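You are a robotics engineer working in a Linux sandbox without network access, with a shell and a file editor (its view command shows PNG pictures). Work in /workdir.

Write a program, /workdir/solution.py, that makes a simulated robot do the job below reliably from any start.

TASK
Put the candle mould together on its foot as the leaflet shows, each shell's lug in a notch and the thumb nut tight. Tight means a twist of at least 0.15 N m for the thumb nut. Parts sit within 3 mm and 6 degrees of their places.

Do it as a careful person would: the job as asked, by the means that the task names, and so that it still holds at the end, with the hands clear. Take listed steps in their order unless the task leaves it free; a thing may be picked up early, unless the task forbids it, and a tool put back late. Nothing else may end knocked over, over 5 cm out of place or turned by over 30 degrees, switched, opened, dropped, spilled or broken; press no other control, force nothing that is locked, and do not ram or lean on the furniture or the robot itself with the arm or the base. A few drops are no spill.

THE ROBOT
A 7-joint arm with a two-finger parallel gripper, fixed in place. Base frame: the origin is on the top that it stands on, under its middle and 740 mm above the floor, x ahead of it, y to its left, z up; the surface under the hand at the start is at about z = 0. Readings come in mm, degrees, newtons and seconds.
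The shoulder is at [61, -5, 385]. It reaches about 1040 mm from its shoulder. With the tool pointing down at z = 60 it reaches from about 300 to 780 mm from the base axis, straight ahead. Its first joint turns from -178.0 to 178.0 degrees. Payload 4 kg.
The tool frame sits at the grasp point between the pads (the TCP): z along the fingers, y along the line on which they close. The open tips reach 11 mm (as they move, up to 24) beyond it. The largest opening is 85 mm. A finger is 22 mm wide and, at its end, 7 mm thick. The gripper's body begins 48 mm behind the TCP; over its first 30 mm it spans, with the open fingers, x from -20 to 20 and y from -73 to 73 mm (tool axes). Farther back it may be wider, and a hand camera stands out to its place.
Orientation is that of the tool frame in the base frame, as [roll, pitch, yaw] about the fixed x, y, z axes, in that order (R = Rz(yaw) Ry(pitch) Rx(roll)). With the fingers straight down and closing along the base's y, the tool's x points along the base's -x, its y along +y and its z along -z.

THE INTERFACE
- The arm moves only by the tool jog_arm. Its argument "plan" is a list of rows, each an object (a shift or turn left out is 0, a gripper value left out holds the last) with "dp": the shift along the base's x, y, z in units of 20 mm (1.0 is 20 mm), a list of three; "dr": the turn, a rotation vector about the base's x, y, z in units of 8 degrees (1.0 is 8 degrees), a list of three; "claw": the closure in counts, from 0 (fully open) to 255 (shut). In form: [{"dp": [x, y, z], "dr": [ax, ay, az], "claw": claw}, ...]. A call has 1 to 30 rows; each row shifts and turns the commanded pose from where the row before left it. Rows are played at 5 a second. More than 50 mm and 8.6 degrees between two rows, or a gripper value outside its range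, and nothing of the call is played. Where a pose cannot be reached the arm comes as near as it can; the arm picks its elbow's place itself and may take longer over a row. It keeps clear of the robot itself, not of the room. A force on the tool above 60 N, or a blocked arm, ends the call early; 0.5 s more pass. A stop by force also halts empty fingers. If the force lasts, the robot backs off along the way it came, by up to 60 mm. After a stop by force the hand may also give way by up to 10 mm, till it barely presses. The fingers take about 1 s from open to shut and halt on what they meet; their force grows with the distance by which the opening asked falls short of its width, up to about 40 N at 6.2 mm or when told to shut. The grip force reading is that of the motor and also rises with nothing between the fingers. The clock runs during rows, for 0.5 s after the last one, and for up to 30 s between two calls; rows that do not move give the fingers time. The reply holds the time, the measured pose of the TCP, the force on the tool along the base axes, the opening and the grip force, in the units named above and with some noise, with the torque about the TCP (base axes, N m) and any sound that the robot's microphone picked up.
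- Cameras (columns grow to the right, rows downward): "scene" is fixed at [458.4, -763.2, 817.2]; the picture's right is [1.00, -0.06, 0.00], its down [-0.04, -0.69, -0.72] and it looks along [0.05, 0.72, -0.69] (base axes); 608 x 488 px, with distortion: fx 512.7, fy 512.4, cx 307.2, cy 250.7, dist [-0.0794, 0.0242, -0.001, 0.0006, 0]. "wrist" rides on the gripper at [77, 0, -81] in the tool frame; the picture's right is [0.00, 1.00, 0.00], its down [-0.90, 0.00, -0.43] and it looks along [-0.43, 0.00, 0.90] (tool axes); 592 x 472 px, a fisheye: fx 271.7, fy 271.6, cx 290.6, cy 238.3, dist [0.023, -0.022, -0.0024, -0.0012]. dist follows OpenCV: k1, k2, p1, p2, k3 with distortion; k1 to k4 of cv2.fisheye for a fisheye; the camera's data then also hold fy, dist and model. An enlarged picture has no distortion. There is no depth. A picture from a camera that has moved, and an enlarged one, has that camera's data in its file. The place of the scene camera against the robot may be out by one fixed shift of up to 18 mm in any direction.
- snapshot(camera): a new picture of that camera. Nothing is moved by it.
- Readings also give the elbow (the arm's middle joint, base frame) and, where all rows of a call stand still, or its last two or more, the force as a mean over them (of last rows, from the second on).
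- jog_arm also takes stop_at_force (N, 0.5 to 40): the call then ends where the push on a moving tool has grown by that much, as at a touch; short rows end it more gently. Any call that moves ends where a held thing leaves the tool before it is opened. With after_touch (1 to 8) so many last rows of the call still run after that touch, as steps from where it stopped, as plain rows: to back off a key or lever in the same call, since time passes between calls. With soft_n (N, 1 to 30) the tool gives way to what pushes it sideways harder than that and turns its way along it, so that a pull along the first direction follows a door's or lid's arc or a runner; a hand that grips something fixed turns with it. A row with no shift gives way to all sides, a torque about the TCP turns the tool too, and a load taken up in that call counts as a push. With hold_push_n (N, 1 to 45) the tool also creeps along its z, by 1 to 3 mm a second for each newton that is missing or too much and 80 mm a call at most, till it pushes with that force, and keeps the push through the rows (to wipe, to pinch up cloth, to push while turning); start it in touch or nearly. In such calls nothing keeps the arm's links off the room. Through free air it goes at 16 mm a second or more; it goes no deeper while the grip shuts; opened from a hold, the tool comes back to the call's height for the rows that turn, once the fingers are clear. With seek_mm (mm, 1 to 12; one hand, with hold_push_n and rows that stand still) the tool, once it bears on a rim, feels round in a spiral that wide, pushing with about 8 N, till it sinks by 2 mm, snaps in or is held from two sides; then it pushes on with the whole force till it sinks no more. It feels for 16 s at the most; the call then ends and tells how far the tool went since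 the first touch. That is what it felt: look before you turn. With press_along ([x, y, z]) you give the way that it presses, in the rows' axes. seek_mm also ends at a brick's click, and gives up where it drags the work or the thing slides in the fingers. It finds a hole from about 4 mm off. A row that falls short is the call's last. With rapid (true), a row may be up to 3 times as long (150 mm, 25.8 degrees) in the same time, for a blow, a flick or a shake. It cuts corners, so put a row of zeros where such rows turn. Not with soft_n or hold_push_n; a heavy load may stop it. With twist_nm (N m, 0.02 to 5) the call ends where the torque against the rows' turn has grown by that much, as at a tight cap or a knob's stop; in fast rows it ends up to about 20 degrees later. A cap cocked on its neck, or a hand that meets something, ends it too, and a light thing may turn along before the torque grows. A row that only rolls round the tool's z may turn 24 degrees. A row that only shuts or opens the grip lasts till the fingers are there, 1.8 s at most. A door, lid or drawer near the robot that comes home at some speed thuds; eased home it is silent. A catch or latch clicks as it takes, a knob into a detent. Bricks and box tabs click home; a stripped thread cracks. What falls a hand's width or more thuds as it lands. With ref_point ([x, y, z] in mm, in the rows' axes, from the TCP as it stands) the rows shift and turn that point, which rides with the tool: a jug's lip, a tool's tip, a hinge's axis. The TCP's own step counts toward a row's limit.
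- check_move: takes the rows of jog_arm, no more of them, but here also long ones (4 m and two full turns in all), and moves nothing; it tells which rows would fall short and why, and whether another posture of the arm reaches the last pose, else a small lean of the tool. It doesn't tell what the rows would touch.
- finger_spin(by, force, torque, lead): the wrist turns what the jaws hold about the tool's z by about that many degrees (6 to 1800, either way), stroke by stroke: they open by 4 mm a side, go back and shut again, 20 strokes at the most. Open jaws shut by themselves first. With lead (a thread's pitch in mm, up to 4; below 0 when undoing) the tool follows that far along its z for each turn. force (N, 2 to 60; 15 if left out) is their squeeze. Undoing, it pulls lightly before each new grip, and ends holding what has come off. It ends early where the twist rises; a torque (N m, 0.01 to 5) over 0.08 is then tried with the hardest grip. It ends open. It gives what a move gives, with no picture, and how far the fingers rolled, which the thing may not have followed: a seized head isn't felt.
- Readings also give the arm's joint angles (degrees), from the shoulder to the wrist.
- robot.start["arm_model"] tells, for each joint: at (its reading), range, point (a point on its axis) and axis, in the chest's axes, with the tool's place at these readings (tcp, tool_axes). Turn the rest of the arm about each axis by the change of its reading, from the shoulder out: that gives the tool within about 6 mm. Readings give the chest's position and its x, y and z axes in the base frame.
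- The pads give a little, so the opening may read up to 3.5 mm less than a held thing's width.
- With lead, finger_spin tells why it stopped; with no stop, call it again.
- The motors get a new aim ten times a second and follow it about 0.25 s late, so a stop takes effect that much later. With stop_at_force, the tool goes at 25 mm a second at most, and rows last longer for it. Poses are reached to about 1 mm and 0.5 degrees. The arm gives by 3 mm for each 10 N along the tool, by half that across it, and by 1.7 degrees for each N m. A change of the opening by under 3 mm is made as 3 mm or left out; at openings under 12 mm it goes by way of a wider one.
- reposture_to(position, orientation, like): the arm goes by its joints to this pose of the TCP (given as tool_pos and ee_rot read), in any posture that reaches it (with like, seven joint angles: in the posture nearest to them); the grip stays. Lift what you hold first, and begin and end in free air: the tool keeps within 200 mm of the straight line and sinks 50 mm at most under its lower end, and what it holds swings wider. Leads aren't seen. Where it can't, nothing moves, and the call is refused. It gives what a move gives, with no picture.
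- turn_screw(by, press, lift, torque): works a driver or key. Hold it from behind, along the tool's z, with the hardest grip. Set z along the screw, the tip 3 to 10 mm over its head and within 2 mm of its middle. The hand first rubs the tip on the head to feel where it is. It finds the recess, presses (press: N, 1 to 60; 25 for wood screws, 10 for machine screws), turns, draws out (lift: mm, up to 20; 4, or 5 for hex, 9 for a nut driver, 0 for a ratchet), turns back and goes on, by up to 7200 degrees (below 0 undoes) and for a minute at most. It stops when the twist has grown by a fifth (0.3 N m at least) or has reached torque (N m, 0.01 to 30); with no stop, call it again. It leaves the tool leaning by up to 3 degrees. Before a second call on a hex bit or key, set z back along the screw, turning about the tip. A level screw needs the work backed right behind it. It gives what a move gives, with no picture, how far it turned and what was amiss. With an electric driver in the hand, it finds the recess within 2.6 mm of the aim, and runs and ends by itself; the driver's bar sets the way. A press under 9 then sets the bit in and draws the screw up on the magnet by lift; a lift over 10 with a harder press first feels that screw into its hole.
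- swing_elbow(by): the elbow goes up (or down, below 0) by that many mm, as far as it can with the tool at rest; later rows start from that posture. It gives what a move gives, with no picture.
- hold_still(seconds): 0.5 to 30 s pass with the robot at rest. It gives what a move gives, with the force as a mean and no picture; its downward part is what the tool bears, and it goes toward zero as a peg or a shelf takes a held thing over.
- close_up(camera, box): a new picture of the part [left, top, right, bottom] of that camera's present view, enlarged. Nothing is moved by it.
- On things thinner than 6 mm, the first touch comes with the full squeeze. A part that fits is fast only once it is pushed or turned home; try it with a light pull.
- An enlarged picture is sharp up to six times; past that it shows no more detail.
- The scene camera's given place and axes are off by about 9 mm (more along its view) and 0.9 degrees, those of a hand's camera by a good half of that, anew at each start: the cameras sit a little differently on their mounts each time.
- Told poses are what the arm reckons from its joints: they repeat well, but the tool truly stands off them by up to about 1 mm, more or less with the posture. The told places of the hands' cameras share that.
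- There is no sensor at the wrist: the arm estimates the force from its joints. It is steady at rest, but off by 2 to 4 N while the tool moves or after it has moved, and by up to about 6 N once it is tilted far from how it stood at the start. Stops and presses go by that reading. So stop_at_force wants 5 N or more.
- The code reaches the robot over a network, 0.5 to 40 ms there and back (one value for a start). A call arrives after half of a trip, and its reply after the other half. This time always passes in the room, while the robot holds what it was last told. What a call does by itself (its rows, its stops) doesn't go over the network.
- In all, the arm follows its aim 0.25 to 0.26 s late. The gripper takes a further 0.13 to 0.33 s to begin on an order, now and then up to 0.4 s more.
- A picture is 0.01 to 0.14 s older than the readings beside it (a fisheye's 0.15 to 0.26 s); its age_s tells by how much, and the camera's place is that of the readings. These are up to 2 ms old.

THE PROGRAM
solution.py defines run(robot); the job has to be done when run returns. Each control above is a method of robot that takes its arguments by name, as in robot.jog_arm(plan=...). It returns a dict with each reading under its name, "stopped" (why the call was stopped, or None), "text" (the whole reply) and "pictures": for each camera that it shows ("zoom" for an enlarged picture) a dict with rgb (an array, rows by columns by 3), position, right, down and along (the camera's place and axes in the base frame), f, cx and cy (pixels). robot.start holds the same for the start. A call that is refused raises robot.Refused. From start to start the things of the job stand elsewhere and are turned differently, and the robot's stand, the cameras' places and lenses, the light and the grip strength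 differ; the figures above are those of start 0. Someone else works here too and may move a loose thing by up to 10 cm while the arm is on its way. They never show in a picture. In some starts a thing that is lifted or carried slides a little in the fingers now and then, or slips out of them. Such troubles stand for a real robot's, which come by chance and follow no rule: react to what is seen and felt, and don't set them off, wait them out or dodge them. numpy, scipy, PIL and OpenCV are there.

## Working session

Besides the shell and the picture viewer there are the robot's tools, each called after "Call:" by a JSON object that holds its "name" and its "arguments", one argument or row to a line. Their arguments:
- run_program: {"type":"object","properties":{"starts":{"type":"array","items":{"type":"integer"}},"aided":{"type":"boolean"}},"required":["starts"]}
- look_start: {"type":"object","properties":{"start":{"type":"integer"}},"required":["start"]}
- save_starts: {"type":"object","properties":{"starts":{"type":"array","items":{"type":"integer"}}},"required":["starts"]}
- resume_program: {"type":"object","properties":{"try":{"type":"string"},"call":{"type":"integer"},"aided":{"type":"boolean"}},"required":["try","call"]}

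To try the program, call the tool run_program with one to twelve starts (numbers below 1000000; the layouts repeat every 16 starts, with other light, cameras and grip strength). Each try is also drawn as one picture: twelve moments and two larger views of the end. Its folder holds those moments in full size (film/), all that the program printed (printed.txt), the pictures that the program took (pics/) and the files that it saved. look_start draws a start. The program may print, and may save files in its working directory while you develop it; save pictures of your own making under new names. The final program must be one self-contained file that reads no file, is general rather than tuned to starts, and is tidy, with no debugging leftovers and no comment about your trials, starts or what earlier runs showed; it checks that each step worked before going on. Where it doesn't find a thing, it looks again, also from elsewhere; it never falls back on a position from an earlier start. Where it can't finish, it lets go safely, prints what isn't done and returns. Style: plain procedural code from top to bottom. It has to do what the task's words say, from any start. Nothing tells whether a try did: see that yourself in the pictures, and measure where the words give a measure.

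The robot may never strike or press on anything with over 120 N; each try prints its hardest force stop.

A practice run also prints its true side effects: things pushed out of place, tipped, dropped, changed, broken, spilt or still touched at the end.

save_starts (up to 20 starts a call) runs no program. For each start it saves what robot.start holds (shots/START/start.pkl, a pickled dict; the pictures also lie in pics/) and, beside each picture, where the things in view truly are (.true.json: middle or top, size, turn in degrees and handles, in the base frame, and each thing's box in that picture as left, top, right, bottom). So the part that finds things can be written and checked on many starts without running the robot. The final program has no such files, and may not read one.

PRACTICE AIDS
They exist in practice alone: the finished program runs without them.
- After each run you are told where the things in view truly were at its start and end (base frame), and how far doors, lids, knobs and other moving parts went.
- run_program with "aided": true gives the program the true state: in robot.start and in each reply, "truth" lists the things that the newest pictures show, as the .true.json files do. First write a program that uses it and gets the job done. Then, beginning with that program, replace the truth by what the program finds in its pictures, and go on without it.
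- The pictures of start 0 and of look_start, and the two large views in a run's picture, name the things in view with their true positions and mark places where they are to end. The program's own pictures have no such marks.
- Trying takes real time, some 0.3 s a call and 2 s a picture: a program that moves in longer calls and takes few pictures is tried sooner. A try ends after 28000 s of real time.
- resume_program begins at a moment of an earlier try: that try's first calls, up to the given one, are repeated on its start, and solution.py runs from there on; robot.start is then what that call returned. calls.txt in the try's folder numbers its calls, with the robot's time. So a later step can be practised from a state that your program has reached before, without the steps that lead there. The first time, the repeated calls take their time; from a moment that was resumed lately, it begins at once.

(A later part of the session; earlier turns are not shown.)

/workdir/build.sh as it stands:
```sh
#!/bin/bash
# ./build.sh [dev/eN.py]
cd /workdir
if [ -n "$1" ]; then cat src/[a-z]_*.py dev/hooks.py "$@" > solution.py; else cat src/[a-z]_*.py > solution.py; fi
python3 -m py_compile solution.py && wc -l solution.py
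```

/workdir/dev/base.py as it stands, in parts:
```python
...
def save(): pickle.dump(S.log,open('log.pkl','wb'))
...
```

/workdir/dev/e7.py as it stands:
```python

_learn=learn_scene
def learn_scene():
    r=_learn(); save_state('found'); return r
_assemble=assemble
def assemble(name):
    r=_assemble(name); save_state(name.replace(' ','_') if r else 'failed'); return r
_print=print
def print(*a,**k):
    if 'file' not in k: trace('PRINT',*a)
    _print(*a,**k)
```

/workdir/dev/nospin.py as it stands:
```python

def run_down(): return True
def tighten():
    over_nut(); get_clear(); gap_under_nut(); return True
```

```bash
cd /workdir && sed -n 1640,2354p bak/final_312025.py | tail -c +29001; ./build.sh dev/e7.py dev/nospin.py
```

```text
 score) > 0.42:
            places["thumb nut"] = places["wick bar"] @ shift(z=9 + gap)
            return gap
    return None


def tighten():
    """Screws the nut down on the wick bar; tells whether it is tight there."""
    name, fast = "thumb nut", False
    for _ in range(4):
        if over_nut():
            if fast:
                spin_nut(-180, 0.5)
            fast = run_down()
        set_opening(50)
        get_clear()
        gap = gap_under_nut()
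        if gap is None and find_foot_again():
            gap = gap_under_nut()
        if gap is None and not fast:
            STATE["fitted"].remove(name)
            forget(name, STATE["places"][name])
            if not assemble(name):
                return False
        elif fast and (gap is None or gap < 1.5):
            return gap is not None
    return False


# ---------------------------------------------------------------- the job

def let_go():
    """Leaves whatever is still held on the table and takes the hand clear."""
    lay_down()
    if still_held():
        feel_to(shift(z=-held_pose()[2, 3]) @ hand_pose(), 25, 6.0)
        if still_held():
            release(held_pose())
    get_clear()


def run(robot):
    STATE.clear()
    STATE.update(robot=robot, reading=robot.start, lens=robot.start["pictures"]["wrist"], mount=MOUNT,
                 bias=np.zeros(6), balance=np.ones(3), slopes=[], level=0.0, top=None, inland=None, clutter=[],
                 places={}, lost={}, absent=set(), fitted=[], barred=[], held=None, grasp=None, cramped=False)
    read_arm(robot.start)
    if not learn_scene():
        print("Not done: the mould's foot was not found, so nothing is fitted.")
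        return
    tight = all(assemble(name) for name in PARTS) and tighten()
    let_go()
    for name in PARTS:
        if name not in STATE["fitted"]:
            print(f"Not done: the {name} is not fitted.")
    if tight:
        print("The mould is together and its nut is tight.")
    else:
        print("Not done: the thumb nut is not known to be tight.")
2441 solution.py
```

Call:
{"name": "run_program", "arguments": {
  "starts": [178,179,192,193,194,195,196,197,198,199,200,201]
}}

```text
start 178: the program ran to its end; ended at 863 s after 578 calls; force stops 0; side effects: none; picture: runs/036_start178/film.png
truly, at the start (base frame, mm): mould foot middle [327.0, 29.0, 81.0], turned 133.0 degrees; seal plug middle [585.0, 232.0, 19.0], turned -95.0 degrees; mould shell middle [457.0, 52.0, 55.0], turned -41.0 degrees; mould shell middle [697.0, 210.0, 55.0], turned 59.0 degrees; wide blue band middle [57.0, -351.0, 7.0], turned -42.0 degrees; narrow yellow band middle [318.0, -216.0, 7.0], turned 101.0 degrees; pouring collar middle [163.0, -322.0, 16.0], turned -91.0 degrees; wick bar middle [-2.0, -292.0, 5.0], turned 24.0 degrees; thumb nut middle [578.0, 317.0, 8.0], turned 120.0 degrees; candle mould leaflet middle [615.0, -163.0, 133.0], turned -134.0 degrees
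truly, at the end (base frame, mm): mould foot middle [327.0, 27.0, 81.0], turned 133.0 degrees; mould shell middle [337.0, 15.0, 72.0], turned -50.0 degrees; mould shell middle [317.0, 37.0, 72.0], turned 130.0 degrees; wide blue band middle [327.0, 25.0, 63.0], turned 61.0 degrees; narrow yellow band middle [327.0, 26.0, 99.0], turned 70.0 degrees; pouring collar middle [327.0, 26.0, 131.0], turned -107.0 degrees; wick bar middle [327.0, 27.0, 146.0], turned 133.0 degrees; thumb nut middle [327.0, 27.0, 162.0], turned 73.0 degrees; candle mould leaflet middle [615.0, -163.0, 133.0], turned -134.0 degrees; shell tray middle [548.0, 159.0, 7.0], turned -135.0 degrees
The mould is together and its nut is tight.

start 179: the program ran to its end; ended at 806 s after 509 calls; force stops 0; side effects: none; picture: runs/036_start179/film.png
truly, at the start (base frame, mm): mould foot middle [322.0, 211.0, 81.0], turned 153.0 degrees; seal plug middle [230.0, 407.0, 19.0], turned 167.0 degrees; mould shell middle [143.0, 323.0, 55.0], turned -35.0 degrees; mould shell middle [403.0, 469.0, 55.0], turned 128.0 degrees; wide blue band middle [322.0, -159.0, 12.0], turned -92.0 degrees; narrow yellow band middle [326.0, -59.0, 12.0], turned -92.0 degrees; pouring collar middle [226.0, -247.0, 11.0], turned -164.0 degrees; wick bar middle [226.0, -55.0, 10.0], turned -92.0 degrees; thumb nut middle [345.0, 550.0, 9.0], turned -100.0 degrees; shell tray middle [289.0, 433.0, 7.0], turned -88.0 degrees
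truly, at the end (base frame, mm): mould foot middle [322.0, 212.0, 81.0], turned 153.0 degrees; mould shell middle [336.0, 205.0, 72.0], turned -26.0 degrees; mould shell middle [309.0, 218.0, 72.0], turned 154.0 degrees; wide blue band middle [323.0, 211.0, 63.0], turned -14.0 degrees; narrow yellow band middle [323.0, 211.0, 99.0], turned -134.0 degrees; pouring collar middle [324.0, 212.0, 131.0], turned -87.0 degrees; wick bar middle [323.0, 212.0, 146.0], turned -27.0 degrees; thumb nut middle [322.0, 212.0, 162.0], turned -139.0 degrees; candle mould leaflet middle [536.0, 136.0, 133.0], turned -90.0 degrees; shell tray middle [289.0, 432.0, 7.0], turned -88.0 degrees
The mould is together and its nut is tight.

start 192: the program ran to its end; ended at 947 s after 590 calls; force stops 0; side effects: none; picture: runs/036_start192/film.png
truly, at the start (base frame, mm): mould foot middle [378.0, 9.0, 81.0], turned 61.0 degrees; seal plug middle [368.0, 202.0, 14.0], turned -144.0 degrees; mould shell middle [229.0, 328.0, 55.0], turned 169.0 degrees; mould shell middle [169.0, 101.0, 60.0], turned -162.0 degrees; wide blue band middle [759.0, -311.0, 7.0], turned -65.0 degrees; narrow yellow band middle [626.0, -166.0, 12.0], turned -45.0 degrees; pouring collar middle [626.0, -307.0, 16.0], turned -45.0 degrees; wick bar middle [555.0, -237.0, 10.0], turned -45.0 degrees; thumb nut middle [324.0, 247.0, 8.0], turned 138.0 degrees; candle mould leaflet middle [638.0, 137.0, 133.0], turned -46.0 degrees; shell tray middle [225.0, 156.0, 7.0], turned -44.0 degrees
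truly, at the end (base frame, mm): mould foot middle [446.0, 6.0, 81.0], turned 65.0 degrees; mould shell middle [452.0, 19.0, 72.0], turned 65.0 degrees; mould shell middle [440.0, -8.0, 72.0], turned -115.0 degrees; wide blue band middle [446.0, 6.0, 63.0], turned 13.0 degrees; narrow yellow band middle [446.0, 5.0, 99.0], turned -10.0 degrees; pouring collar middle [446.0, 5.0, 131.0], turned 4.0 degrees; wick bar middle [446.0, 6.0, 146.0], turned 64.0 degrees; thumb nut middle [446.0, 6.0, 162.0], turned 38.0 degrees; mould parts tray middle [626.0, -237.0, 5.0], turned -45.0 degrees; candle mould leaflet middle [638.0, 137.0, 133.0], turned -46.0 degrees
The second shell has left the fingers.
The blue band has left the fingers.
The mould is together and its nut is tight.

start 193: the program ran to its end; ended at 684 s after 450 calls; force stops 0; side effects: none; picture: runs/036_start193/film.png
truly, at the start (base frame, mm): mould foot middle [350.0, -71.0, 81.0], turned 124.0 degrees; seal plug middle [478.0, 171.0, 19.0], turned -79.0 degrees; mould shell middle [407.0, 105.0, 60.0], turned 28.0 degrees; mould shell middle [703.0, 175.0, 55.0], turned 35.0 degrees; wide blue band middle [152.0, -308.0, 12.0], turned -135.0 degrees; narrow yellow band middle [223.0, -237.0, 12.0], turned -135.0 degrees; pouring collar middle [81.0, -237.0, 16.0], turned -135.0 degrees; wick bar middle [69.0, -363.0, 5.0], turned -161.0 degrees; thumb nut middle [623.0, 61.0, 8.0], turned 178.0 degrees; candle mould leaflet middle [551.0, -224.0, 133.0], turned -134.0 degrees
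truly, at the end (base frame, mm): mould foot middle [350.0, -71.0, 81.0], turned 124.0 degrees; mould shell middle [358.0, -83.0, 72.0], turned -56.0 degrees; mould shell middle [342.0, -59.0, 72.0], turned 124.0 degrees; wide blue band middle [350.0, -72.0, 63.0], turned -58.0 degrees; narrow yellow band middle [351.0, -71.0, 99.0], turned -176.0 degrees; pouring collar middle [350.0, -71.0, 131.0], turned -131.0 degrees; wick bar middle [350.0, -71.0, 146.0], turned -57.0 degrees; thumb nut middle [350.0, -71.0, 162.0], turned 153.0 degrees; shell tray middle [489.0, 134.0, 7.0], turned -129.0 degrees; candle mould leaflet middle [551.0, -224.0, 133.0], turned -134.0 degrees; mould parts tray middle [152.0, -237.0, 5.0], turned -135.0 degrees
The mould is together and its nut is tight.

start 194: the program ran to its end; ended at 837 s after 538 calls; force stops 0; side effects: none; picture: runs/036_start194/film.png
truly, at the start (base frame, mm): mould foot middle [327.0, 29.0, 81.0], turned 133.0 degrees; seal plug middle [585.0, 232.0, 19.0], turned -95.0 degrees; mould shell middle [457.0, 52.0, 55.0], turned -41.0 degrees; mould shell middle [697.0, 210.0, 55.0], turned 59.0 degrees; wide blue band middle [57.0, -351.0, 7.0], turned -42.0 degrees; narrow yellow band middle [318.0, -216.0, 7.0], turned 101.0 degrees; pouring collar middle [163.0, -322.0, 16.0], turned -91.0 degrees; wick bar middle [-2.0, -292.0, 5.0], turned 24.0 degrees; thumb nut middle [578.0, 317.0, 8.0], turned 120.0 degrees; candle mould leaflet middle [615.0, -163.0, 133.0], turned -134.0 degrees
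truly, at the end (base frame, mm): mould foot middle [327.0, 29.0, 81.0], turned 133.0 degrees; mould shell middle [338.0, 18.0, 72.0], turned -47.0 degrees; mould shell middle [317.0, 39.0, 72.0], turned 133.0 degrees; wide blue band middle [328.0, 28.0, 63.0], turned 31.0 degrees; narrow yellow band middle [327.0, 29.0, 99.0], turned 69.0 degrees; pouring collar middle [328.0, 29.0, 131.0], turned -53.0 degrees; wick bar middle [328.0, 29.0, 146.0], turned 132.0 degrees; thumb nut middle [327.0, 29.0, 162.0], turned 57.0 degrees; candle mould leaflet middle [615.0, -163.0, 133.0], turned -134.0 degrees; shell tray middle [548.0, 159.0, 7.0], turned -135.0 degrees
The collar has left the fingers.
The mould is together and its nut is tight.

start 195: the program ran to its end; ended at 813 s after 502 calls; force stops 0; side effects: none; picture: runs/036_start195/film.png
truly, at the start (base frame, mm): mould foot middle [322.0, 211.0, 81.0], turned 153.0 degrees; seal plug middle [230.0, 407.0, 19.0], turned 167.0 degrees; mould shell middle [143.0, 323.0, 55.0], turned -35.0 degrees; mould shell middle [403.0, 469.0, 55.0], turned 128.0 degrees; wide blue band middle [322.0, -159.0, 12.0], turned -92.0 degrees; narrow yellow band middle [326.0, -59.0, 12.0], turned -92.0 degrees; pouring collar middle [226.0, -247.0, 11.0], turned -164.0 degrees; wick bar middle [226.0, -55.0, 10.0], turned -92.0 degrees; thumb nut middle [345.0, 550.0, 9.0], turned -100.0 degrees; candle mould leaflet middle [536.0, 136.0, 133.0], turned -90.0 degrees; mould parts tray middle [274.0, -107.0, 5.0], turned -92.0 degrees
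truly, at the end (base frame, mm): mould foot middle [322.0, 211.0, 81.0], turned 153.0 degrees; mould shell middle [336.0, 204.0, 72.0], turned -27.0 degrees; mould shell middle [310.0, 218.0, 72.0], turned 153.0 degrees; wide blue band middle [323.0, 210.0, 63.0], turned -21.0 degrees; narrow yellow band middle [323.0, 212.0, 99.0], turned -134.0 degrees; pouring collar middle [322.0, 211.0, 131.0], turned -85.0 degrees; wick bar middle [322.0, 212.0, 146.0], turned -27.0 degrees; thumb nut middle [322.0, 211.0, 162.0], turned -102.0 degrees; candle mould leaflet middle [536.0, 136.0, 133.0], turned -90.0 degrees; shell tray middle [289.0, 433.0, 7.0], turned -88.0 degrees
The mould is together and its nut is tight.

start 196: the program ran to its end; ended at 734 s after 468 calls; force stops 0; side effects: none; picture: runs/036_start196/film.png
truly, at the start (base frame, mm): mould foot middle [413.0, 5.0, 81.0], turned -53.0 degrees; seal plug middle [521.0, 215.0, 19.0], turned 175.0 degrees; mould shell middle [623.0, 225.0, 60.0], turned -39.0 degrees; mould shell middle [580.0, 280.0, 60.0], turned 110.0 degrees; wide blue band middle [162.0, -258.0, 12.0], turned -147.0 degrees; narrow yellow band middle [159.0, -416.0, 7.0], turned 1.0 degrees; pouring collar middle [27.0, -311.0, 11.0], turned 178.0 degrees; wick bar middle [86.0, -357.0, 5.0], turned 44.0 degrees; thumb nut middle [646.0, 75.0, 8.0], turned -148.0 degrees; shell tray middle [564.0, 190.0, 7.0], turned -132.0 degrees; pink daisy t-shirt middle [749.0, 331.0, 32.0], its own corners (two of the hem, then the upper outer ends) [[696.0, 271.0, 1.0], [741.0, 328.0, 1.0], [853.0, 296.0, 1.0], [656.0, 346.0, 1.0]], the middle of its top edge [824.0, 374.0, 5.0], 21% lying open
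truly, at the end (base frame, mm): mould foot middle [413.0, 5.0, 81.0], turned -53.0 degrees; mould shell middle [422.0, -7.0, 72.0], turned -53.0 degrees; mould shell middle [404.0, 17.0, 72.0], turned 127.0 degrees; wide blue band middle [413.0, 6.0, 63.0], turned -65.0 degrees; narrow yellow band middle [413.0, 4.0, 99.0], turned 98.0 degrees; pouring collar middle [413.0, 4.0, 131.0], turned 140.0 degrees; wick bar middle [413.0, 4.0, 146.0], turned 126.0 degrees; thumb nut middle [413.0, 5.0, 162.0], turned -157.0 degrees; shell tray middle [564.0, 190.0, 7.0], turned -132.0 degrees; candle mould leaflet middle [474.0, -279.0, 133.0], turned -143.0 degrees; pink daisy t-shirt middle [749.0, 331.0, 32.0], its own corners (two of the hem, then the upper outer ends) [[696.0, 271.0, 1.0], [741.0, 328.0, 1.0], [853.0, 296.0, 1.0], [656.0, 346.0, 1.0]], the middle of its top edge [824.0, 374.0, 5.0], 21% lying open
The mould is together and its nut is tight.

start 197: the program ran to its end; ended at 800 s after 507 calls; force stops 0; side effects: none; picture: runs/036_start197/film.png
truly, at the start (base frame, mm): mould foot middle [288.0, -84.0, 81.0], turned -142.0 degrees; seal plug middle [442.0, 194.0, 19.0], turned -135.0 degrees; mould shell middle [566.0, 193.0, 55.0], turned 61.0 degrees; mould shell middle [466.0, 127.0, 60.0], turned 116.0 degrees; wide blue band middle [41.0, -345.0, 12.0], turned -130.0 degrees; narrow yellow band middle [235.0, -255.0, 7.0], turned 140.0 degrees; pouring collar middle [11.0, -439.0, 11.0], turned -11.0 degrees; wick bar middle [29.0, -204.0, 10.0], turned -130.0 degrees; thumb nut middle [321.0, 47.0, 8.0], turned -175.0 degrees; candle mould leaflet middle [412.0, -293.0, 133.0], turned -137.0 degrees
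truly, at the end (base frame, mm): mould foot middle [288.0, -84.0, 81.0], turned -142.0 degrees; mould shell middle [276.0, -93.0, 72.0], turned -143.0 degrees; mould shell middle [300.0, -75.0, 72.0], turned 37.0 degrees; wide blue band middle [287.0, -85.0, 63.0], turned -62.0 degrees; narrow yellow band middle [289.0, -84.0, 99.0], turned -167.0 degrees; pouring collar middle [289.0, -84.0, 131.0], turned -44.0 degrees; wick bar middle [288.0, -84.0, 146.0], turned 38.0 degrees; thumb nut middle [288.0, -84.0, 162.0], turned 145.0 degrees; candle mould leaflet middle [412.0, -293.0, 133.0], turned -137.0 degrees; shell tray middle [442.0, 124.0, 7.0], turned -135.0 degrees; mould parts tray middle [35.0, -275.0, 5.0], turned -130.0 degrees
The second shell has left the fingers.
The mould is together and its nut is tight.

start 198: the program ran to its end; ended at 845 s after 551 calls; force stops 0; side effects: none; picture: runs/036_start198/film.png
truly, at the start (base frame, mm): mould foot middle [328.0, -95.0, 81.0], turned -117.0 degrees; seal plug middle [378.0, 76.0, 14.0], turned 122.0 degrees; mould shell middle [688.0, 139.0, 55.0], turned 23.0 degrees; mould shell middle [583.0, 13.0, 55.0], turned -171.0 degrees; wide blue band middle [8.0, -365.0, 7.0], turned -46.0 degrees; narrow yellow band middle [187.0, -281.0, 12.0], turned -135.0 degrees; pouring collar middle [45.0, -280.0, 16.0], turned -135.0 degrees; wick bar middle [116.0, -210.0, 10.0], turned -135.0 degrees; thumb nut middle [549.0, 262.0, 8.0], turned -177.0 degrees; shell tray middle [513.0, 124.0, 7.0], turned -135.0 degrees; pink daisy t-shirt middle [713.0, 295.0, 32.0], its own corners (two of the hem, then the upper outer ends) [[661.0, 236.0, 1.0], [705.0, 293.0, 1.0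], [818.0, 260.0, 1.0], [620.0, 311.0, 1.0]], the middle of its top edge [788.0, 339.0, 5.0], 21% lying open
truly, at the end (base frame, mm): mould foot middle [328.0, -95.0, 81.0], turned -117.0 degrees; mould shell middle [335.0, -81.0, 72.0], turned 63.0 degrees; mould shell middle [321.0, -108.0, 72.0], turned -117.0 degrees; wide blue band middle [329.0, -94.0, 63.0], turned -13.0 degrees; narrow yellow band middle [328.0, -95.0, 99.0], turned -177.0 degrees; pouring collar middle [329.0, -95.0, 131.0], turned -162.0 degrees; wick bar middle [329.0, -94.0, 146.0], turned 63.0 degrees; thumb nut middle [328.0, -95.0, 162.0], turned 170.0 degrees; candle mould leaflet middle [493.0, -265.0, 133.0], turned -132.0 degrees; shell tray middle [513.0, 124.0, 7.0], turned -135.0 degrees
The wick bar has left the fingers.
The thumb nut has left the fingers.
The mould is together and its nut is tight.

start 199: the program ran to its end; ended at 785 s after 517 calls; force stops 0; side effects: none; picture: runs/036_start199/film.png
truly, at the start (base frame, mm): mould foot middle [280.0, 188.0, 81.0], turned 35.0 degrees; seal plug middle [359.0, 411.0, 14.0], turned -17.0 degrees; mould shell middle [254.0, 402.0, 60.0], turned 74.0 degrees; mould shell middle [90.0, 270.0, 55.0], turned 177.0 degrees; wide blue band middle [254.0, -297.0, 7.0], turned -88.0 degrees; narrow yellow band middle [355.0, -58.0, 7.0], turned -77.0 degrees; pouring collar middle [175.0, -210.0, 16.0], turned -90.0 degrees; wick bar middle [175.0, -110.0, 10.0], turned -90.0 degrees; thumb nut middle [161.0, 487.0, 13.0], turned -135.0 degrees; candle mould leaflet middle [495.0, 120.0, 133.0], turned -90.0 degrees
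truly, at the end (base frame, mm): mould foot middle [280.0, 188.0, 81.0], turned 35.0 degrees; mould shell middle [292.0, 197.0, 72.0], turned 37.0 degrees; mould shell middle [268.0, 179.0, 72.0], turned -144.0 degrees; wide blue band middle [281.0, 188.0, 63.0], turned -22.0 degrees; narrow yellow band middle [281.0, 188.0, 99.0], turned 19.0 degrees; pouring collar middle [280.0, 188.0, 131.0], turned -63.0 degrees; wick bar middle [281.0, 188.0, 146.0], turned -144.0 degrees; thumb nut middle [280.0, 188.0, 162.0], turned 170.0 degrees; candle mould leaflet middle [495.0, 120.0, 133.0], turned -90.0 degrees; shell tray middle [225.0, 400.0, 7.0], turned -90.0 degrees; mould parts tray middle [207.0, -172.0, 5.0], turned -82.0 degrees
The collar is not where it was seen.
The wick bar is not where it was seen.
The mould is together and its nut is tight.

start 200: the program ran to its end; ended at 813 s after 528 calls; force stops 0; side effects: none; picture: runs/036_start200/film.png
truly, at the start (base frame, mm): mould foot middle [548.0, 199.0, 81.0], turned 97.0 degrees; seal plug middle [684.0, 283.0, 19.0], turned -31.0 degrees; mould shell middle [626.0, 330.0, 60.0], turned 12.0 degrees; mould shell middle [797.0, 224.0, 55.0], turned -57.0 degrees; wide blue band middle [329.0, -131.0, 12.0], turned -135.0 degrees; narrow yellow band middle [400.0, -60.0, 12.0], turned -135.0 degrees; pouring collar middle [259.0, -201.0, 11.0], turned 180.0 degrees; wick bar middle [329.0, 11.0, 10.0], turned -135.0 degrees; thumb nut middle [737.0, 328.0, 13.0], turned -39.0 degrees; mould parts tray middle [329.0, -60.0, 5.0], turned -135.0 degrees
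truly, at the end (base frame, mm): mould foot middle [548.0, 199.0, 81.0], turned 97.0 degrees; mould shell middle [551.0, 184.0, 72.0], turned -81.0 degrees; mould shell middle [546.0, 214.0, 72.0], turned 99.0 degrees; wide blue band middle [548.0, 199.0, 63.0], turned -69.0 degrees; narrow yellow band middle [548.0, 199.0, 99.0], turned -68.0 degrees; pouring collar middle [549.0, 199.0, 131.0], turned 127.0 degrees; wick bar middle [548.0, 199.0, 146.0], turned -82.0 degrees; thumb nut middle [548.0, 199.0, 162.0], turned -115.0 degrees; candle mould leaflet middle [683.0, -61.0, 133.0], turned -131.0 degrees; shell tray middle [725.0, 336.0, 7.0], turned -135.0 degrees; mould parts tray middle [329.0, -60.0, 5.0], turned -135.0 degrees
The mould is together and its nut is tight.

start 201: the program ran to its end; ended at 1045 s after 657 calls; force stops 0; side effects: none; picture: runs/036_start201/film.png
truly, at the start (base frame, mm): mould foot middle [366.0, -87.0, 81.0], turned -117.0 degrees; seal plug middle [635.0, 65.0, 14.0], turned -177.0 degrees; mould shell middle [506.0, 185.0, 60.0], turned -112.0 degrees; mould shell middle [320.0, 114.0, 55.0], turned 57.0 degrees; wide blue band middle [259.0, -223.0, 7.0], turned 33.0 degrees; narrow yellow band middle [134.0, -351.0, 12.0], turned 126.0 degrees; pouring collar middle [46.0, -272.0, 16.0], turned -135.0 degrees; wick bar middle [36.0, -393.0, 5.0], turned -88.0 degrees; thumb nut middle [635.0, 201.0, 8.0], turned -61.0 degrees; candle mould leaflet middle [508.0, -237.0, 133.0], turned -141.0 degrees; shell tray middle [513.0, 124.0, 7.0], turned -135.0 degrees
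truly, at the end (base frame, mm): mould foot middle [366.0, -87.0, 81.0], turned -117.0 degrees; mould shell middle [360.0, -101.0, 72.0], turned -116.0 degrees; mould shell middle [373.0, -74.0, 72.0], turned 64.0 degrees; wide blue band middle [366.0, -88.0, 63.0], turned 66.0 degrees; narrow yellow band middle [367.0, -87.0, 99.0], turned 114.0 degrees; pouring collar middle [366.0, -87.0, 131.0], turned -172.0 degrees; wick bar middle [367.0, -86.0, 146.0], turned 63.0 degrees; thumb nut middle [366.0, -87.0, 162.0], turned 47.0 degrees; candle mould leaflet middle [508.0, -237.0, 133.0], turned -141.0 degrees; mould parts tray middle [117.0, -272.0, 5.0], turned -135.0 degrees
The collar is not where it was seen.
The thumb nut has left the fingers.
The mould is together and its nut is tight.
```

```bash
cd /workdir && cat dev/tr.sh && grep -n "PRINT" runs/036_start{192,194,197,198,199,201}/trace.txt | cut -c1-160; grep -n -i "handy\|foot" runs/036_start192/trace.txt | cut -c1-170 | head -60
```

```text
#!/bin/bash
# tr.sh RUN START [from-regex] [to-regex]
awk -v a="${3:-saved found}" -v b="${4:-NEVER}" '$0~a{f=1} f{print} f&&$0~b{exit}' /workdir/runs/$1_start$2/trace.txt | sed 's/STOPPED jog_arm stopped in row \([0-9]*\): the force on the tool changed.*/STOPF \1/; s/stopped in row \([0-9]*\): the force on the tool changed.*/SF/; s/; the commanded pose.*//; s/ cpu[0-9]*\]/]/; s/, / /g; s/ None$//' | cut -c1-${W:-170}
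runs/036_start192/trace.txt:122:[433 c272 cpu57] PRINT The second shell has left the fingers.
runs/036_start192/trace.txt:162:[641 c382 cpu94] PRINT The blue band has left the fingers.
runs/036_start192/trace.txt:246:[947 c590 cpu108] PRINT The mould is together and its nut is tight.
runs/036_start194/trace.txt:174:[604 c375 cpu63] PRINT The collar has left the fingers.
runs/036_start194/trace.txt:233:[837 c538 cpu74] PRINT The mould is together and its nut is tight.
runs/036_start197/trace.txt:127:[407 c248 cpu55] PRINT The second shell has left the fingers.
runs/036_start197/trace.txt:229:[800 c507 cpu77] PRINT The mould is together and its nut is tight.
runs/036_start198/trace.txt:182:[632 c399 cpu66] PRINT The wick bar has left the fingers.
runs/036_start198/trace.txt:215:[766 c494 cpu74] PRINT The thumb nut has left the fingers.
runs/036_start198/trace.txt:236:[846 c551 cpu77] PRINT The mould is together and its nut is tight.
runs/036_start199/trace.txt:166:[582 c365 cpu59] PRINT The collar is not where it was seen.
runs/036_start199/trace.txt:186:[647 c419 cpu65] PRINT The wick bar is not where it was seen.
runs/036_start199/trace.txt:220:[785 c517 cpu69] PRINT The mould is together and its nut is tight.
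runs/036_start201/trace.txt:178:[582 c365 cpu66] PRINT The collar is not where it was seen.
runs/036_start201/trace.txt:216:[721 c467 cpu74] PRINT The thumb nut has left the fingers.
runs/036_start201/trace.txt:295:[1045 c657 cpu105] PRINT The mould is together and its nut is tight.
2:[24 c19 cpu8] foot [[[372.0, 8.0], 63.0, 0.83], [[124.0, 96.0], 39.0, 0.18], [[472.0, 212.0], 45.0, 0.15]]
8:[77 c51 cpu17] foot [[[440.0, 4.0], 63.0, 0.85], [[124.0, 96.0], 39.0, 0.17], [[472.0, 212.0], 45.0, 0.15]]
52:[260 c157 cpu48] foot [0.64] [-0.24, 0.37, 0.9] 64.36 tip [444.96, 5.29, 163.39]
97:[340 c215 cpu48] foot [0.5] [0.6, -0.46, -0.42] 64.3 tip [445.64, 4.85, 162.96]
106:[383 c240 cpu55] foot [0.59] [0.37, 0.65, -0.04] 64.29 tip [446.26, 5.99, 162.92]
113:[412 c257 cpu55] foot [0.47] [-0.3, -0.76, 0.02] 64.17 tip [445.95, 4.95, 162.95]
143:[579 c345 cpu91] foot [0.72] [0.41, 0.59, 0.9] 64.36 tip [446.25, 5.77, 163.85]
152:[608 c365 cpu91] foot [0.59] [-0.79, 1.1, -0.32] 64.12 tip [445.55, 6.73, 163.52]
172:[703 c419 cpu97] foot [0.62] [0.07, -1.38, -0.11] 64.46 tip [446.03, 5.73, 163.41]
180:[737 c439 cpu98] foot [0.55] [0.62, 0.24, -0.62] 64.56 tip [446.62, 5.55, 162.78]
189:[766 c458 cpu101] foot [0.72] [-0.35, -0.17, 1.06] 64.46 tip [446.13, 5.49, 163.84]
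197:[793 c476 cpu101] foot [0.62] [-0.1, 0.13, -1.19] 64.53 tip [445.52, 5.57, 162.66]
206:[817 c495 cpu103] foot [0.69] [0.22, -0.31, 0.83] 64.35 tip [446.32, 5.32, 163.49]
212:[838 c511 cpu103] foot [0.54] [0.04, 0.21, -1.07] 64.47 tip [445.95, 5.57, 162.41]
221:[870 c531 cpu105] foot [0.69] [-0.06, 0.38, 0.91] 64.39 tip [446.4, 5.4, 163.32]
226:[889 c545 cpu105] foot [0.57] [0.11, 0.01, 0.22] 64.37 tip [446.19, 5.96, 163.55]
235:[913 c564 cpu107] foot [0.64] [-0.21, -0.39, -1.14] 64.39 tip [446.0, 5.06, 162.4]
240:[931 c578 cpu107] foot [0.55] [0.27, -0.54, 1.29] 64.49 tip [446.32, 4.91, 163.69]
```

View /workdir/runs/036_start199/film.png

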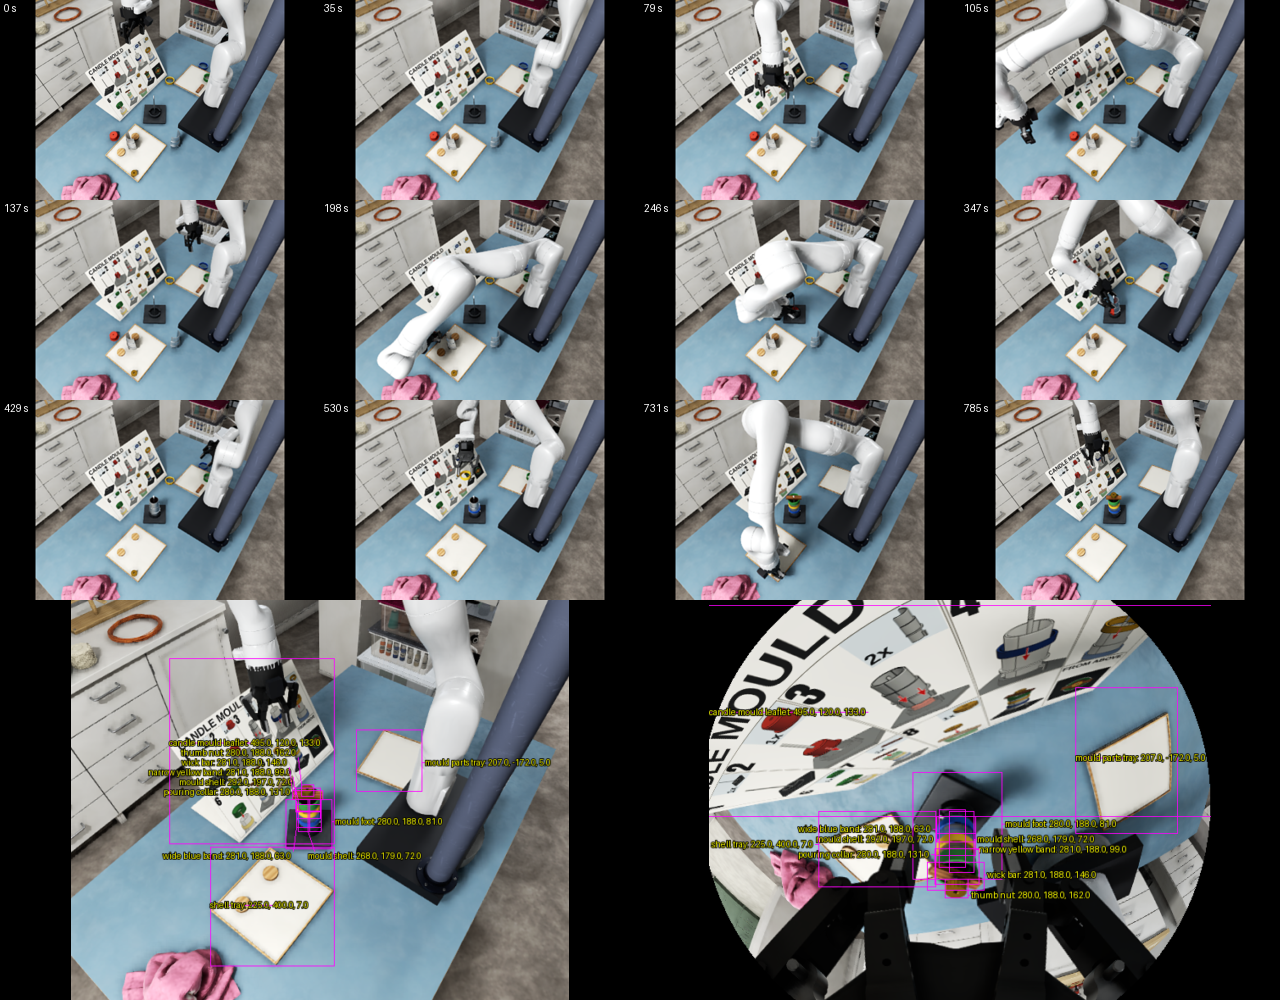

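```bash
cd /workdir && W=190 dev/tr.sh 036 199 "." "saved found" | grep -i "tray\|collar\|bar" | head; W=190 dev/tr.sh 036 199 "saved second_shell" "saved wick_bar"; ls runs/036_start199 runs/036_start199/film
```

```text
[60 c39] tray [[[224.0 400.0] 87.0 0.76] [[224.0 -160.0] 87.0 0.74] [[460.0 576.0] 60.0 0.37]]
[77 c45] tray 0 1.66 [225.68 400.56 0.05] 90.0
[89 c52] tray 1 1.59 [225.28 -159.33 0.0] 89.98
[130 c76] collar spots [[[172.0 -208.0] 0.4099999964237213] [[92.0 256.0] 0.019999999552965164] [[248.0 388.0] 0.009999999776482582] [[120.0 104.0] 0.009999999776482582]]
[138 c82] inspect collar [172.0 -208.0] 0 0 1 0.75 [174.99 -209.42 4.81] 0.06 loose 0.75 0.22
[138 c82] wick bar spots [[[172.0 -112.0] 0.28999999165534973] [[92.0 256.0] 0.019999999552965164] [[248.0 388.0] 0.009999999776482582] [[120.0 104.0] 0.009999999776482582]]
[145 c88] inspect wick bar [172.0 -112.0] 0 0 1 0.81 [174.55 -109.3 4.0] 90.08 loose 0.87 0.77
[407 c266] saved second_shell
[407 c266] plan blue band None 9.78 45 60.4 False [-83.64 57.24 0.0 88.19 154.27 -75.03 -20.29] [-7.13 40.95 0.0 105.51 146.32 -70.92 -25.96]
[426 c275] part blue band [0.93] 0.93 [0.87 0.79 -0.49] [254.8 -295.42 -0.71] -119.93
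[429 c277] part blue band [0.91] 0.93 [0.01 -0.04 0.32] [254.8 -295.47 -0.39] -119.93
[432 c279]   feel [-0.36 0.22 0.19] [1.1 0.8 -0.7]
[434 c280] gripped 59.7 30.6 [1.2 0.7 -0.4]
[438 c283] in hand blue band 0.9 [0.32 -0.32 0.17] [0.04 -0.39 0.3] w 59.7 30.2
[447 c290] foot [0.57] [-0.15 2.03 -0.96] 34.57 tip [279.52 190.3 160.88]
[450 c292] in hand blue band 0.89 [0.02 0.0 -0.06] [-0.04 -0.06 -0.31] w 59.7 30.4
[453 c293]   feel [-0.2 -0.41 0.41] [0.1 -2.2 1.1]
[453 c294] in hand blue band 0.87 [0.02 -0.01 0.01] [-0.01 -0.18 -0.05] w 59.7 30.2
[454 c295]   feel [-0.47 0.17 -0.53] [-0.8 -2.4 1.8]
[460 c300]   feel [0.6 0.61 -0.83] [-1.9 -1.0 2.7]
[463 c301]   feel [0.19 -0.42 0.67] [-1.3 -1.0 1.2]
[466 c302]   feel [-0.24 -0.16 1.77] [-0.9 -1.9 7.6]
[486 c311] foot [0.47] [0.33 -1.57 0.78] 34.91 tip [280.27 188.84 161.66]
[486 c312] CHECK blue band 0.9 [0.63 -0.0 0.65] lean 0.22 yaw 0.0
[486 c312] saved blue_band
[486 c312] plan yellow band None 15.98 58 56.0 False [-98.5 60.67 0.0 141.1 113.72 -46.54 23.71] [-11.74 53.1 0.0 98.41 143.92 -79.97 -19.57]
[509 c322] part yellow band [0.83] 0.84 [1.27 0.36 -0.52] [356.29 -56.9 -0.55] -150.15
[511 c324] part yellow band [0.85] 0.87 [-0.1 -0.09 0.29] [356.19 -56.99 -0.27] -150.3
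[518 c326]   feel [1.1 0.47 0.8] [1.1 0.5 -0.2]
[520 c327] gripped 55.4 25.0 [1.2 0.4 0.0]
[524 c330] in hand yellow band 0.88 [0.57 0.14 0.93] [0.01 0.18 0.11] w 55.4 24.6
[533 c336] foot [0.5] [-0.17 0.76 0.43] 35.22 tip [279.54 190.1 162.09]
[536 c338] in hand yellow band 0.91 [0.09 0.04 -0.19] [-0.01 0.05 -0.09] w 55.4 25.3
[538 c339]   feel [0.5 0.56 -0.28] [-0.4 -1.8 1.2]
[538 c340] in hand yellow band 0.9 [-0.03 -0.02 0.1] [-0.01 0.04 -0.13] w 55.4 24.9
[539 c341]   feel [-0.02 0.4 0.5] [-0.7 -1.7 0.9]
[546 c346]   feel [-0.76 0.68 0.5] [-0.2 -2.4 1.2]
[547 c347]   feel [0.41 -0.03 -0.0] [-0.9 -2.0 0.7]
[550 c348]   feel [0.36 0.49 0.6] [-0.2 -1.9 2.9]
[568 c357] foot [0.53] [-1.06 -0.15 -1.51] 35.48 tip [278.61 189.13 160.59]
[568 c358] CHECK yellow band 0.91 [1.31 1.24 1.18] lean 0.17 yaw -0.0
[568 c358] saved yellow_band
[568 c358] plan collar None 6.91 -25 59.0 False [-54.89 40.44 0.0 116.65 5.65 47.66 5.23] [14.33 17.12 0.0 117.81 -16.73 65.85 -29.19]
[582 c365] part collar [0.04 0.12] 0.11 [-7.7 -6.63 -0.75] [167.3 -216.05 4.06] 135.06
[582 c365] PRINT The collar is not where it was seen.
[590 c373] collar spots [[[164.0 -224.0] 0.3199999928474426] [[292.0 76.0] 0.009999999776482582] [[136.0 72.0] 0.009999999776482582] [[424.0 -132.0] 0.009999999776482582]]
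[596 c379] inspect collar [164.0 -224.0] 0 0 1 0.81 [164.46 -226.81 4.29] 0.02 loose 0.81 0.12
[596 c379] plan collar None 8.04 -25 59.0 False [-57.52 40.98 0.0 114.96 7.02 48.73 6.76] [14.33 17.12 0.0 117.81 -16.73 65.85 -29.19]
[603 c384] part collar [0.8] 0.8 [-0.29 0.63 -0.71] [164.17 -226.18 3.58] 135.02
[605 c386] part collar [0.72] 0.77 [0.23 -0.03 0.31] [164.4 -226.21 3.89] 135.03
[608 c388]   feel [0.87 0.82 -0.27] [-1.3 -1.1 1.1]
[610 c389] gripped 58.4 30.7 [-1.3 -1.1 1.4]
[614 c392] in hand collar 0.71 [-0.11 -1.1 0.53] [0.01 -0.01 -0.03] w 58.4 30.7
[621 c397] foot [0.58] [0.2 0.33 1.14] 35.03 tip [279.52 188.92 161.73]
[623 c399] in hand collar 0.71 [-0.04 0.01 0.05] [-0.02 -0.0 0.06] w 58.4 30.5
[626 c400]   feel [-0.35 -0.58 -0.58] [-0.4 -2.1 3.2]
[626 c401] in hand collar 0.71 [0.05 -0.01 -0.06] [0.0 0.03 -0.02] w 58.4 30.1
[627 c402]   feel [0.13 0.05 -0.13] [-0.8 -1.9 2.5]
[634 c407]   feel [0.36 -0.17 0.67] [-2.0 -2.7 5.0]
[640 c413] foot [0.57] [0.84 0.25 0.45] 35.14 tip [280.43 189.05 162.18]
[640 c414] CHECK collar 0.86 [0.36 0.33 -0.08] lean 0.18 yaw 0.0
[640 c414] saved collar
[640 c414] plan wick bar None 12.4 -35 72 False [-18.39 42.31 0.0 125.78 14.58 46.42 5.11] [-3.09 17.19 0.0 126.57 -30.37 63.36 -31.36]
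[647 c419] part wick bar [0.1 0.17] 0.17 [-9.84 -3.55 0.51] [164.71 -112.84 4.51] 87.36
[647 c419] PRINT The wick bar is not where it was seen.
[659 c429] wick bar spots [[[152.0 -128.0] 0.28999999165534973] [[128.0 -280.0] 0.019999999552965164] [[288.0 68.0] 0.009999999776482582] [[120.0 96.0] 0.009999999776482582]]
[664 c435] inspect wick bar [152.0 -128.0] 0 0 1 0.79 [152.19 -127.64 4.83] 96.88 loose 0.8 0.97
[664 c435] plan wick bar None 11.97 -35 72 False [-13.78 44.17 0.0 117.36 14.79 52.61 8.04] [-3.09 17.19 0.0 126.57 -30.37 63.36 -31.36]
[670 c440] part wick bar [0.9] 0.9 [-1.85 -0.09 -0.92] [150.35 -127.73 3.91] 96.94
[673 c442] part wick bar [0.84] 0.87 [0.65 0.19 0.49] [151.0 -127.54 4.39] 96.92
[680 c444]   feel [0.22 -1.49 0.37] [-0.4 -1.7 2.5]
[681 c445] gripped 71.9 26.5 [-0.4 -2.1 3.1]
[685 c448] in hand wick bar 0.8 [-1.25 0.79 2.2] [0.13 -1.17 -0.25] w 71.9 26.3
[692 c453] foot [0.55] [-0.3 -0.01 0.38] 35.24 tip [280.06 189.13 162.56]
[694 c455] in hand wick bar 0.95 [1.17 0.73 -1.64] [-0.24 1.11 0.01] w 71.9 26.7
[695 c456]   feel [-0.11 -0.7 0.26] [0.5 -1.1 0.5]
[696 c457]   feel [0.1 0.8 0.16] [0.1 -1.3 1.2]
[704 c462]   feel [-0.65 -0.04 0.16] [-1.5 2.5 2.9]
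[710 c468] foot [0.52] [-0.05 0.09 -0.44] 35.35 tip [279.98 189.22 162.13]
[710 c469] CHECK wick bar 0.91 [0.22 0.42 -0.53] lean 0.57 yaw 0.63
[710 c469] saved wick_bar
runs/036_start199:
calls.txt
film
film.png
pics
printed.txt
solution.py
state_blue_band.pkl
state_collar.pkl
state_first_shell.pkl
state_found.pkl
state_plug.pkl
state_second_shell.pkl
state_thumb_nut.pkl
state_wick_bar.pkl
state_yellow_band.pkl
trace.txt
views.pkl

runs/036_start199/film:
00_0s.png
01_35s.png
02_79s.png
03_105s.png
04_137s.png
05_198s.png
06_246s.png
07_347s.png
08_429s.png
09_530s.png
10_731s.png
11_785s.png
```

```bash
cd /workdir && cat dev/v1.py; ls runs/036_start199/pics | wc -l; python3 - <<'E'
from PIL import Image
ims=[Image.open(f'runs/036_start199/film/{n}.png') for n in ('07_347s','08_429s','09_530s','10_731s')]
print(ims[0].size)
w,h=ims[0].size
o=Image.new('RGB',(1200,1000))
for k,im in enumerate(ims):
    c=im.crop((int(w*.45),int(h*.15),int(w*.85),int(h*.6))).resize((600,500),Image.LANCZOS)
    o.paste(c,(600*(k%2),500*(k//2)))
o.save('pics/t199.png')
E
```

```text
import pickle,sys,cv2,numpy as np
def entries(d):
    with open(d+'/views.pkl','rb') as f:
        while True:
            try: yield pickle.load(f)
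            except EOFError: return
d='/workdir/runs/'+sys.argv[1]; t0,t1=float(sys.argv[2]),float(sys.argv[3]); W=int(sys.argv[4]) if len(sys.argv)>4 else 400
ims=[]
for e in entries(d):
    if t0<=e['t']<=t1:
        im=cv2.cvtColor(np.asarray(e['pic']['rgb']),cv2.COLOR_RGB2BGR); s=W/max(im.shape[:2]); im=cv2.resize(im,None,fx=s,fy=s,interpolation=cv2.INTER_AREA)
        c=np.zeros((W,W,3),np.uint8); c[:im.shape[0],:im.shape[1]]=im[:W,:W]; cv2.putText(c,'%.0f c%d'%(e['t'],e['calls']),(4,16),0,0.5,(0,0,255),2); ims.append(c)
ims=ims[:12]; n=min(len(ims),4 if W<=400 else 2)
while len(ims)%n: ims.append(np.zeros((W,W,3),np.uint8))
cv2.imwrite('/workdir/pics/v1.png',np.vstack([np.hstack(ims[i:i+n]) for i in range(0,len(ims),n)])); print(len(ims))
230
(640, 400)
```

View /workdir/pics/t199.png

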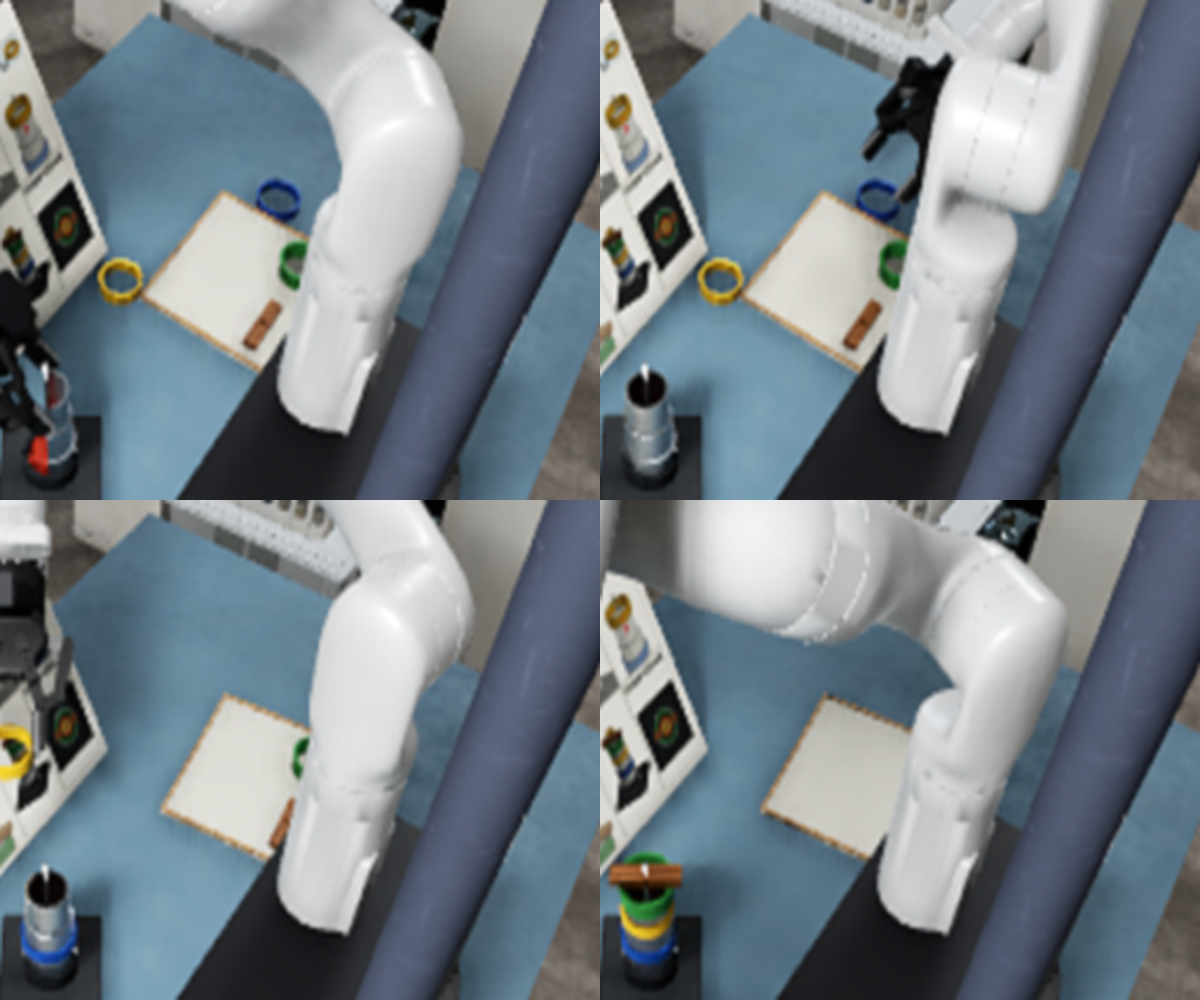

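```bash
cd /workdir && ls runs/036_start199/pics | sed -n 105,150p | tr '\n' ' '; sed -n 275,332p runs/036_start199/calls.txt | cut -c1-200; python3 dev/v1.py 036_start199 425 534 400
```

```text
268_zoom.json 268_zoom.png 275_zoom.json 275_zoom.png 278_zoom.json 278_zoom.png 280_zoom.json 280_zoom.png 282_zoom.json 282_zoom.png 285_zoom.json 285_zoom.png 302_zoom.json 302_zoom.png 303_zoom.json 303_zoom.png 312_zoom.json 312_zoom.png 315_zoom.json 315_zoom.png 321_zoom.json 321_zoom.png 326_zoom.json 326_zoom.png 328_zoom.json 328_zoom.png 330_zoom.json 330_zoom.png 333_zoom.json 333_zoom.png 351_zoom.json 351_zoom.png 352_zoom.json 352_zoom.png 363_zoom.json 363_zoom.png 365_zoom.json 365_zoom.png 371_zoom.json 371_zoom.png 376_zoom.json 376_zoom.png 378_zoom.json 378_zoom.png 380_zoom.json 380_zoom.png 275 426.5 s close_up
276 428.9 s jog_arm
277 428.9 s close_up
278 430.1 s jog_arm
279 432.4 s jog_arm
280 434.4 s jog_arm
281 435.7 s jog_arm
282 437.8 s jog_arm
283 437.9 s close_up
284 439.5 s reposture_to
285 443.4 s reposture_to
286 444.3 s reposture_to
287 445.4 s hold_still
288 445.4 s close_up
289 447.3 s jog_arm
290 447.3 s close_up
291 450.0 s jog_arm
292 450.0 s close_up
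293 452.6 s jog_arm
294 452.6 s close_up
295 453.8 s jog_arm
296 454.9 s jog_arm
297 456.0 s jog_arm
298 457.1 s jog_arm
299 458.2 s jog_arm
300 460.5 s jog_arm
301 463.4 s jog_arm
302 466.1 s jog_arm
303 468.1 s jog_arm
304 470.0 s jog_arm
305 471.5 s jog_arm
306 473.4 s reposture_to
307 477.9 s reposture_to
308 482.4 s reposture_to
309 484.7 s reposture_to
310 485.7 s hold_still
311 485.7 s close_up
312 485.8 s close_up
313 487.9 s jog_arm
314 491.2 s reposture_to
315 494.2 s reposture_to
316 497.2 s reposture_to
317 500.2 s reposture_to
318 503.2 s reposture_to
319 506.8 s reposture_to
320 507.8 s hold_still
321 508.9 s jog_arm
322 508.9 s close_up
323 511.3 s jog_arm
324 511.3 s close_up
325 512.5 s jog_arm
326 518.2 s jog_arm
327 519.7 s jog_arm
328 521.8 s jog_arm
329 523.9 s jog_arm
330 523.9 s close_up
331 525.4 s reposture_to
332 529.9 s reposture_to
12
```

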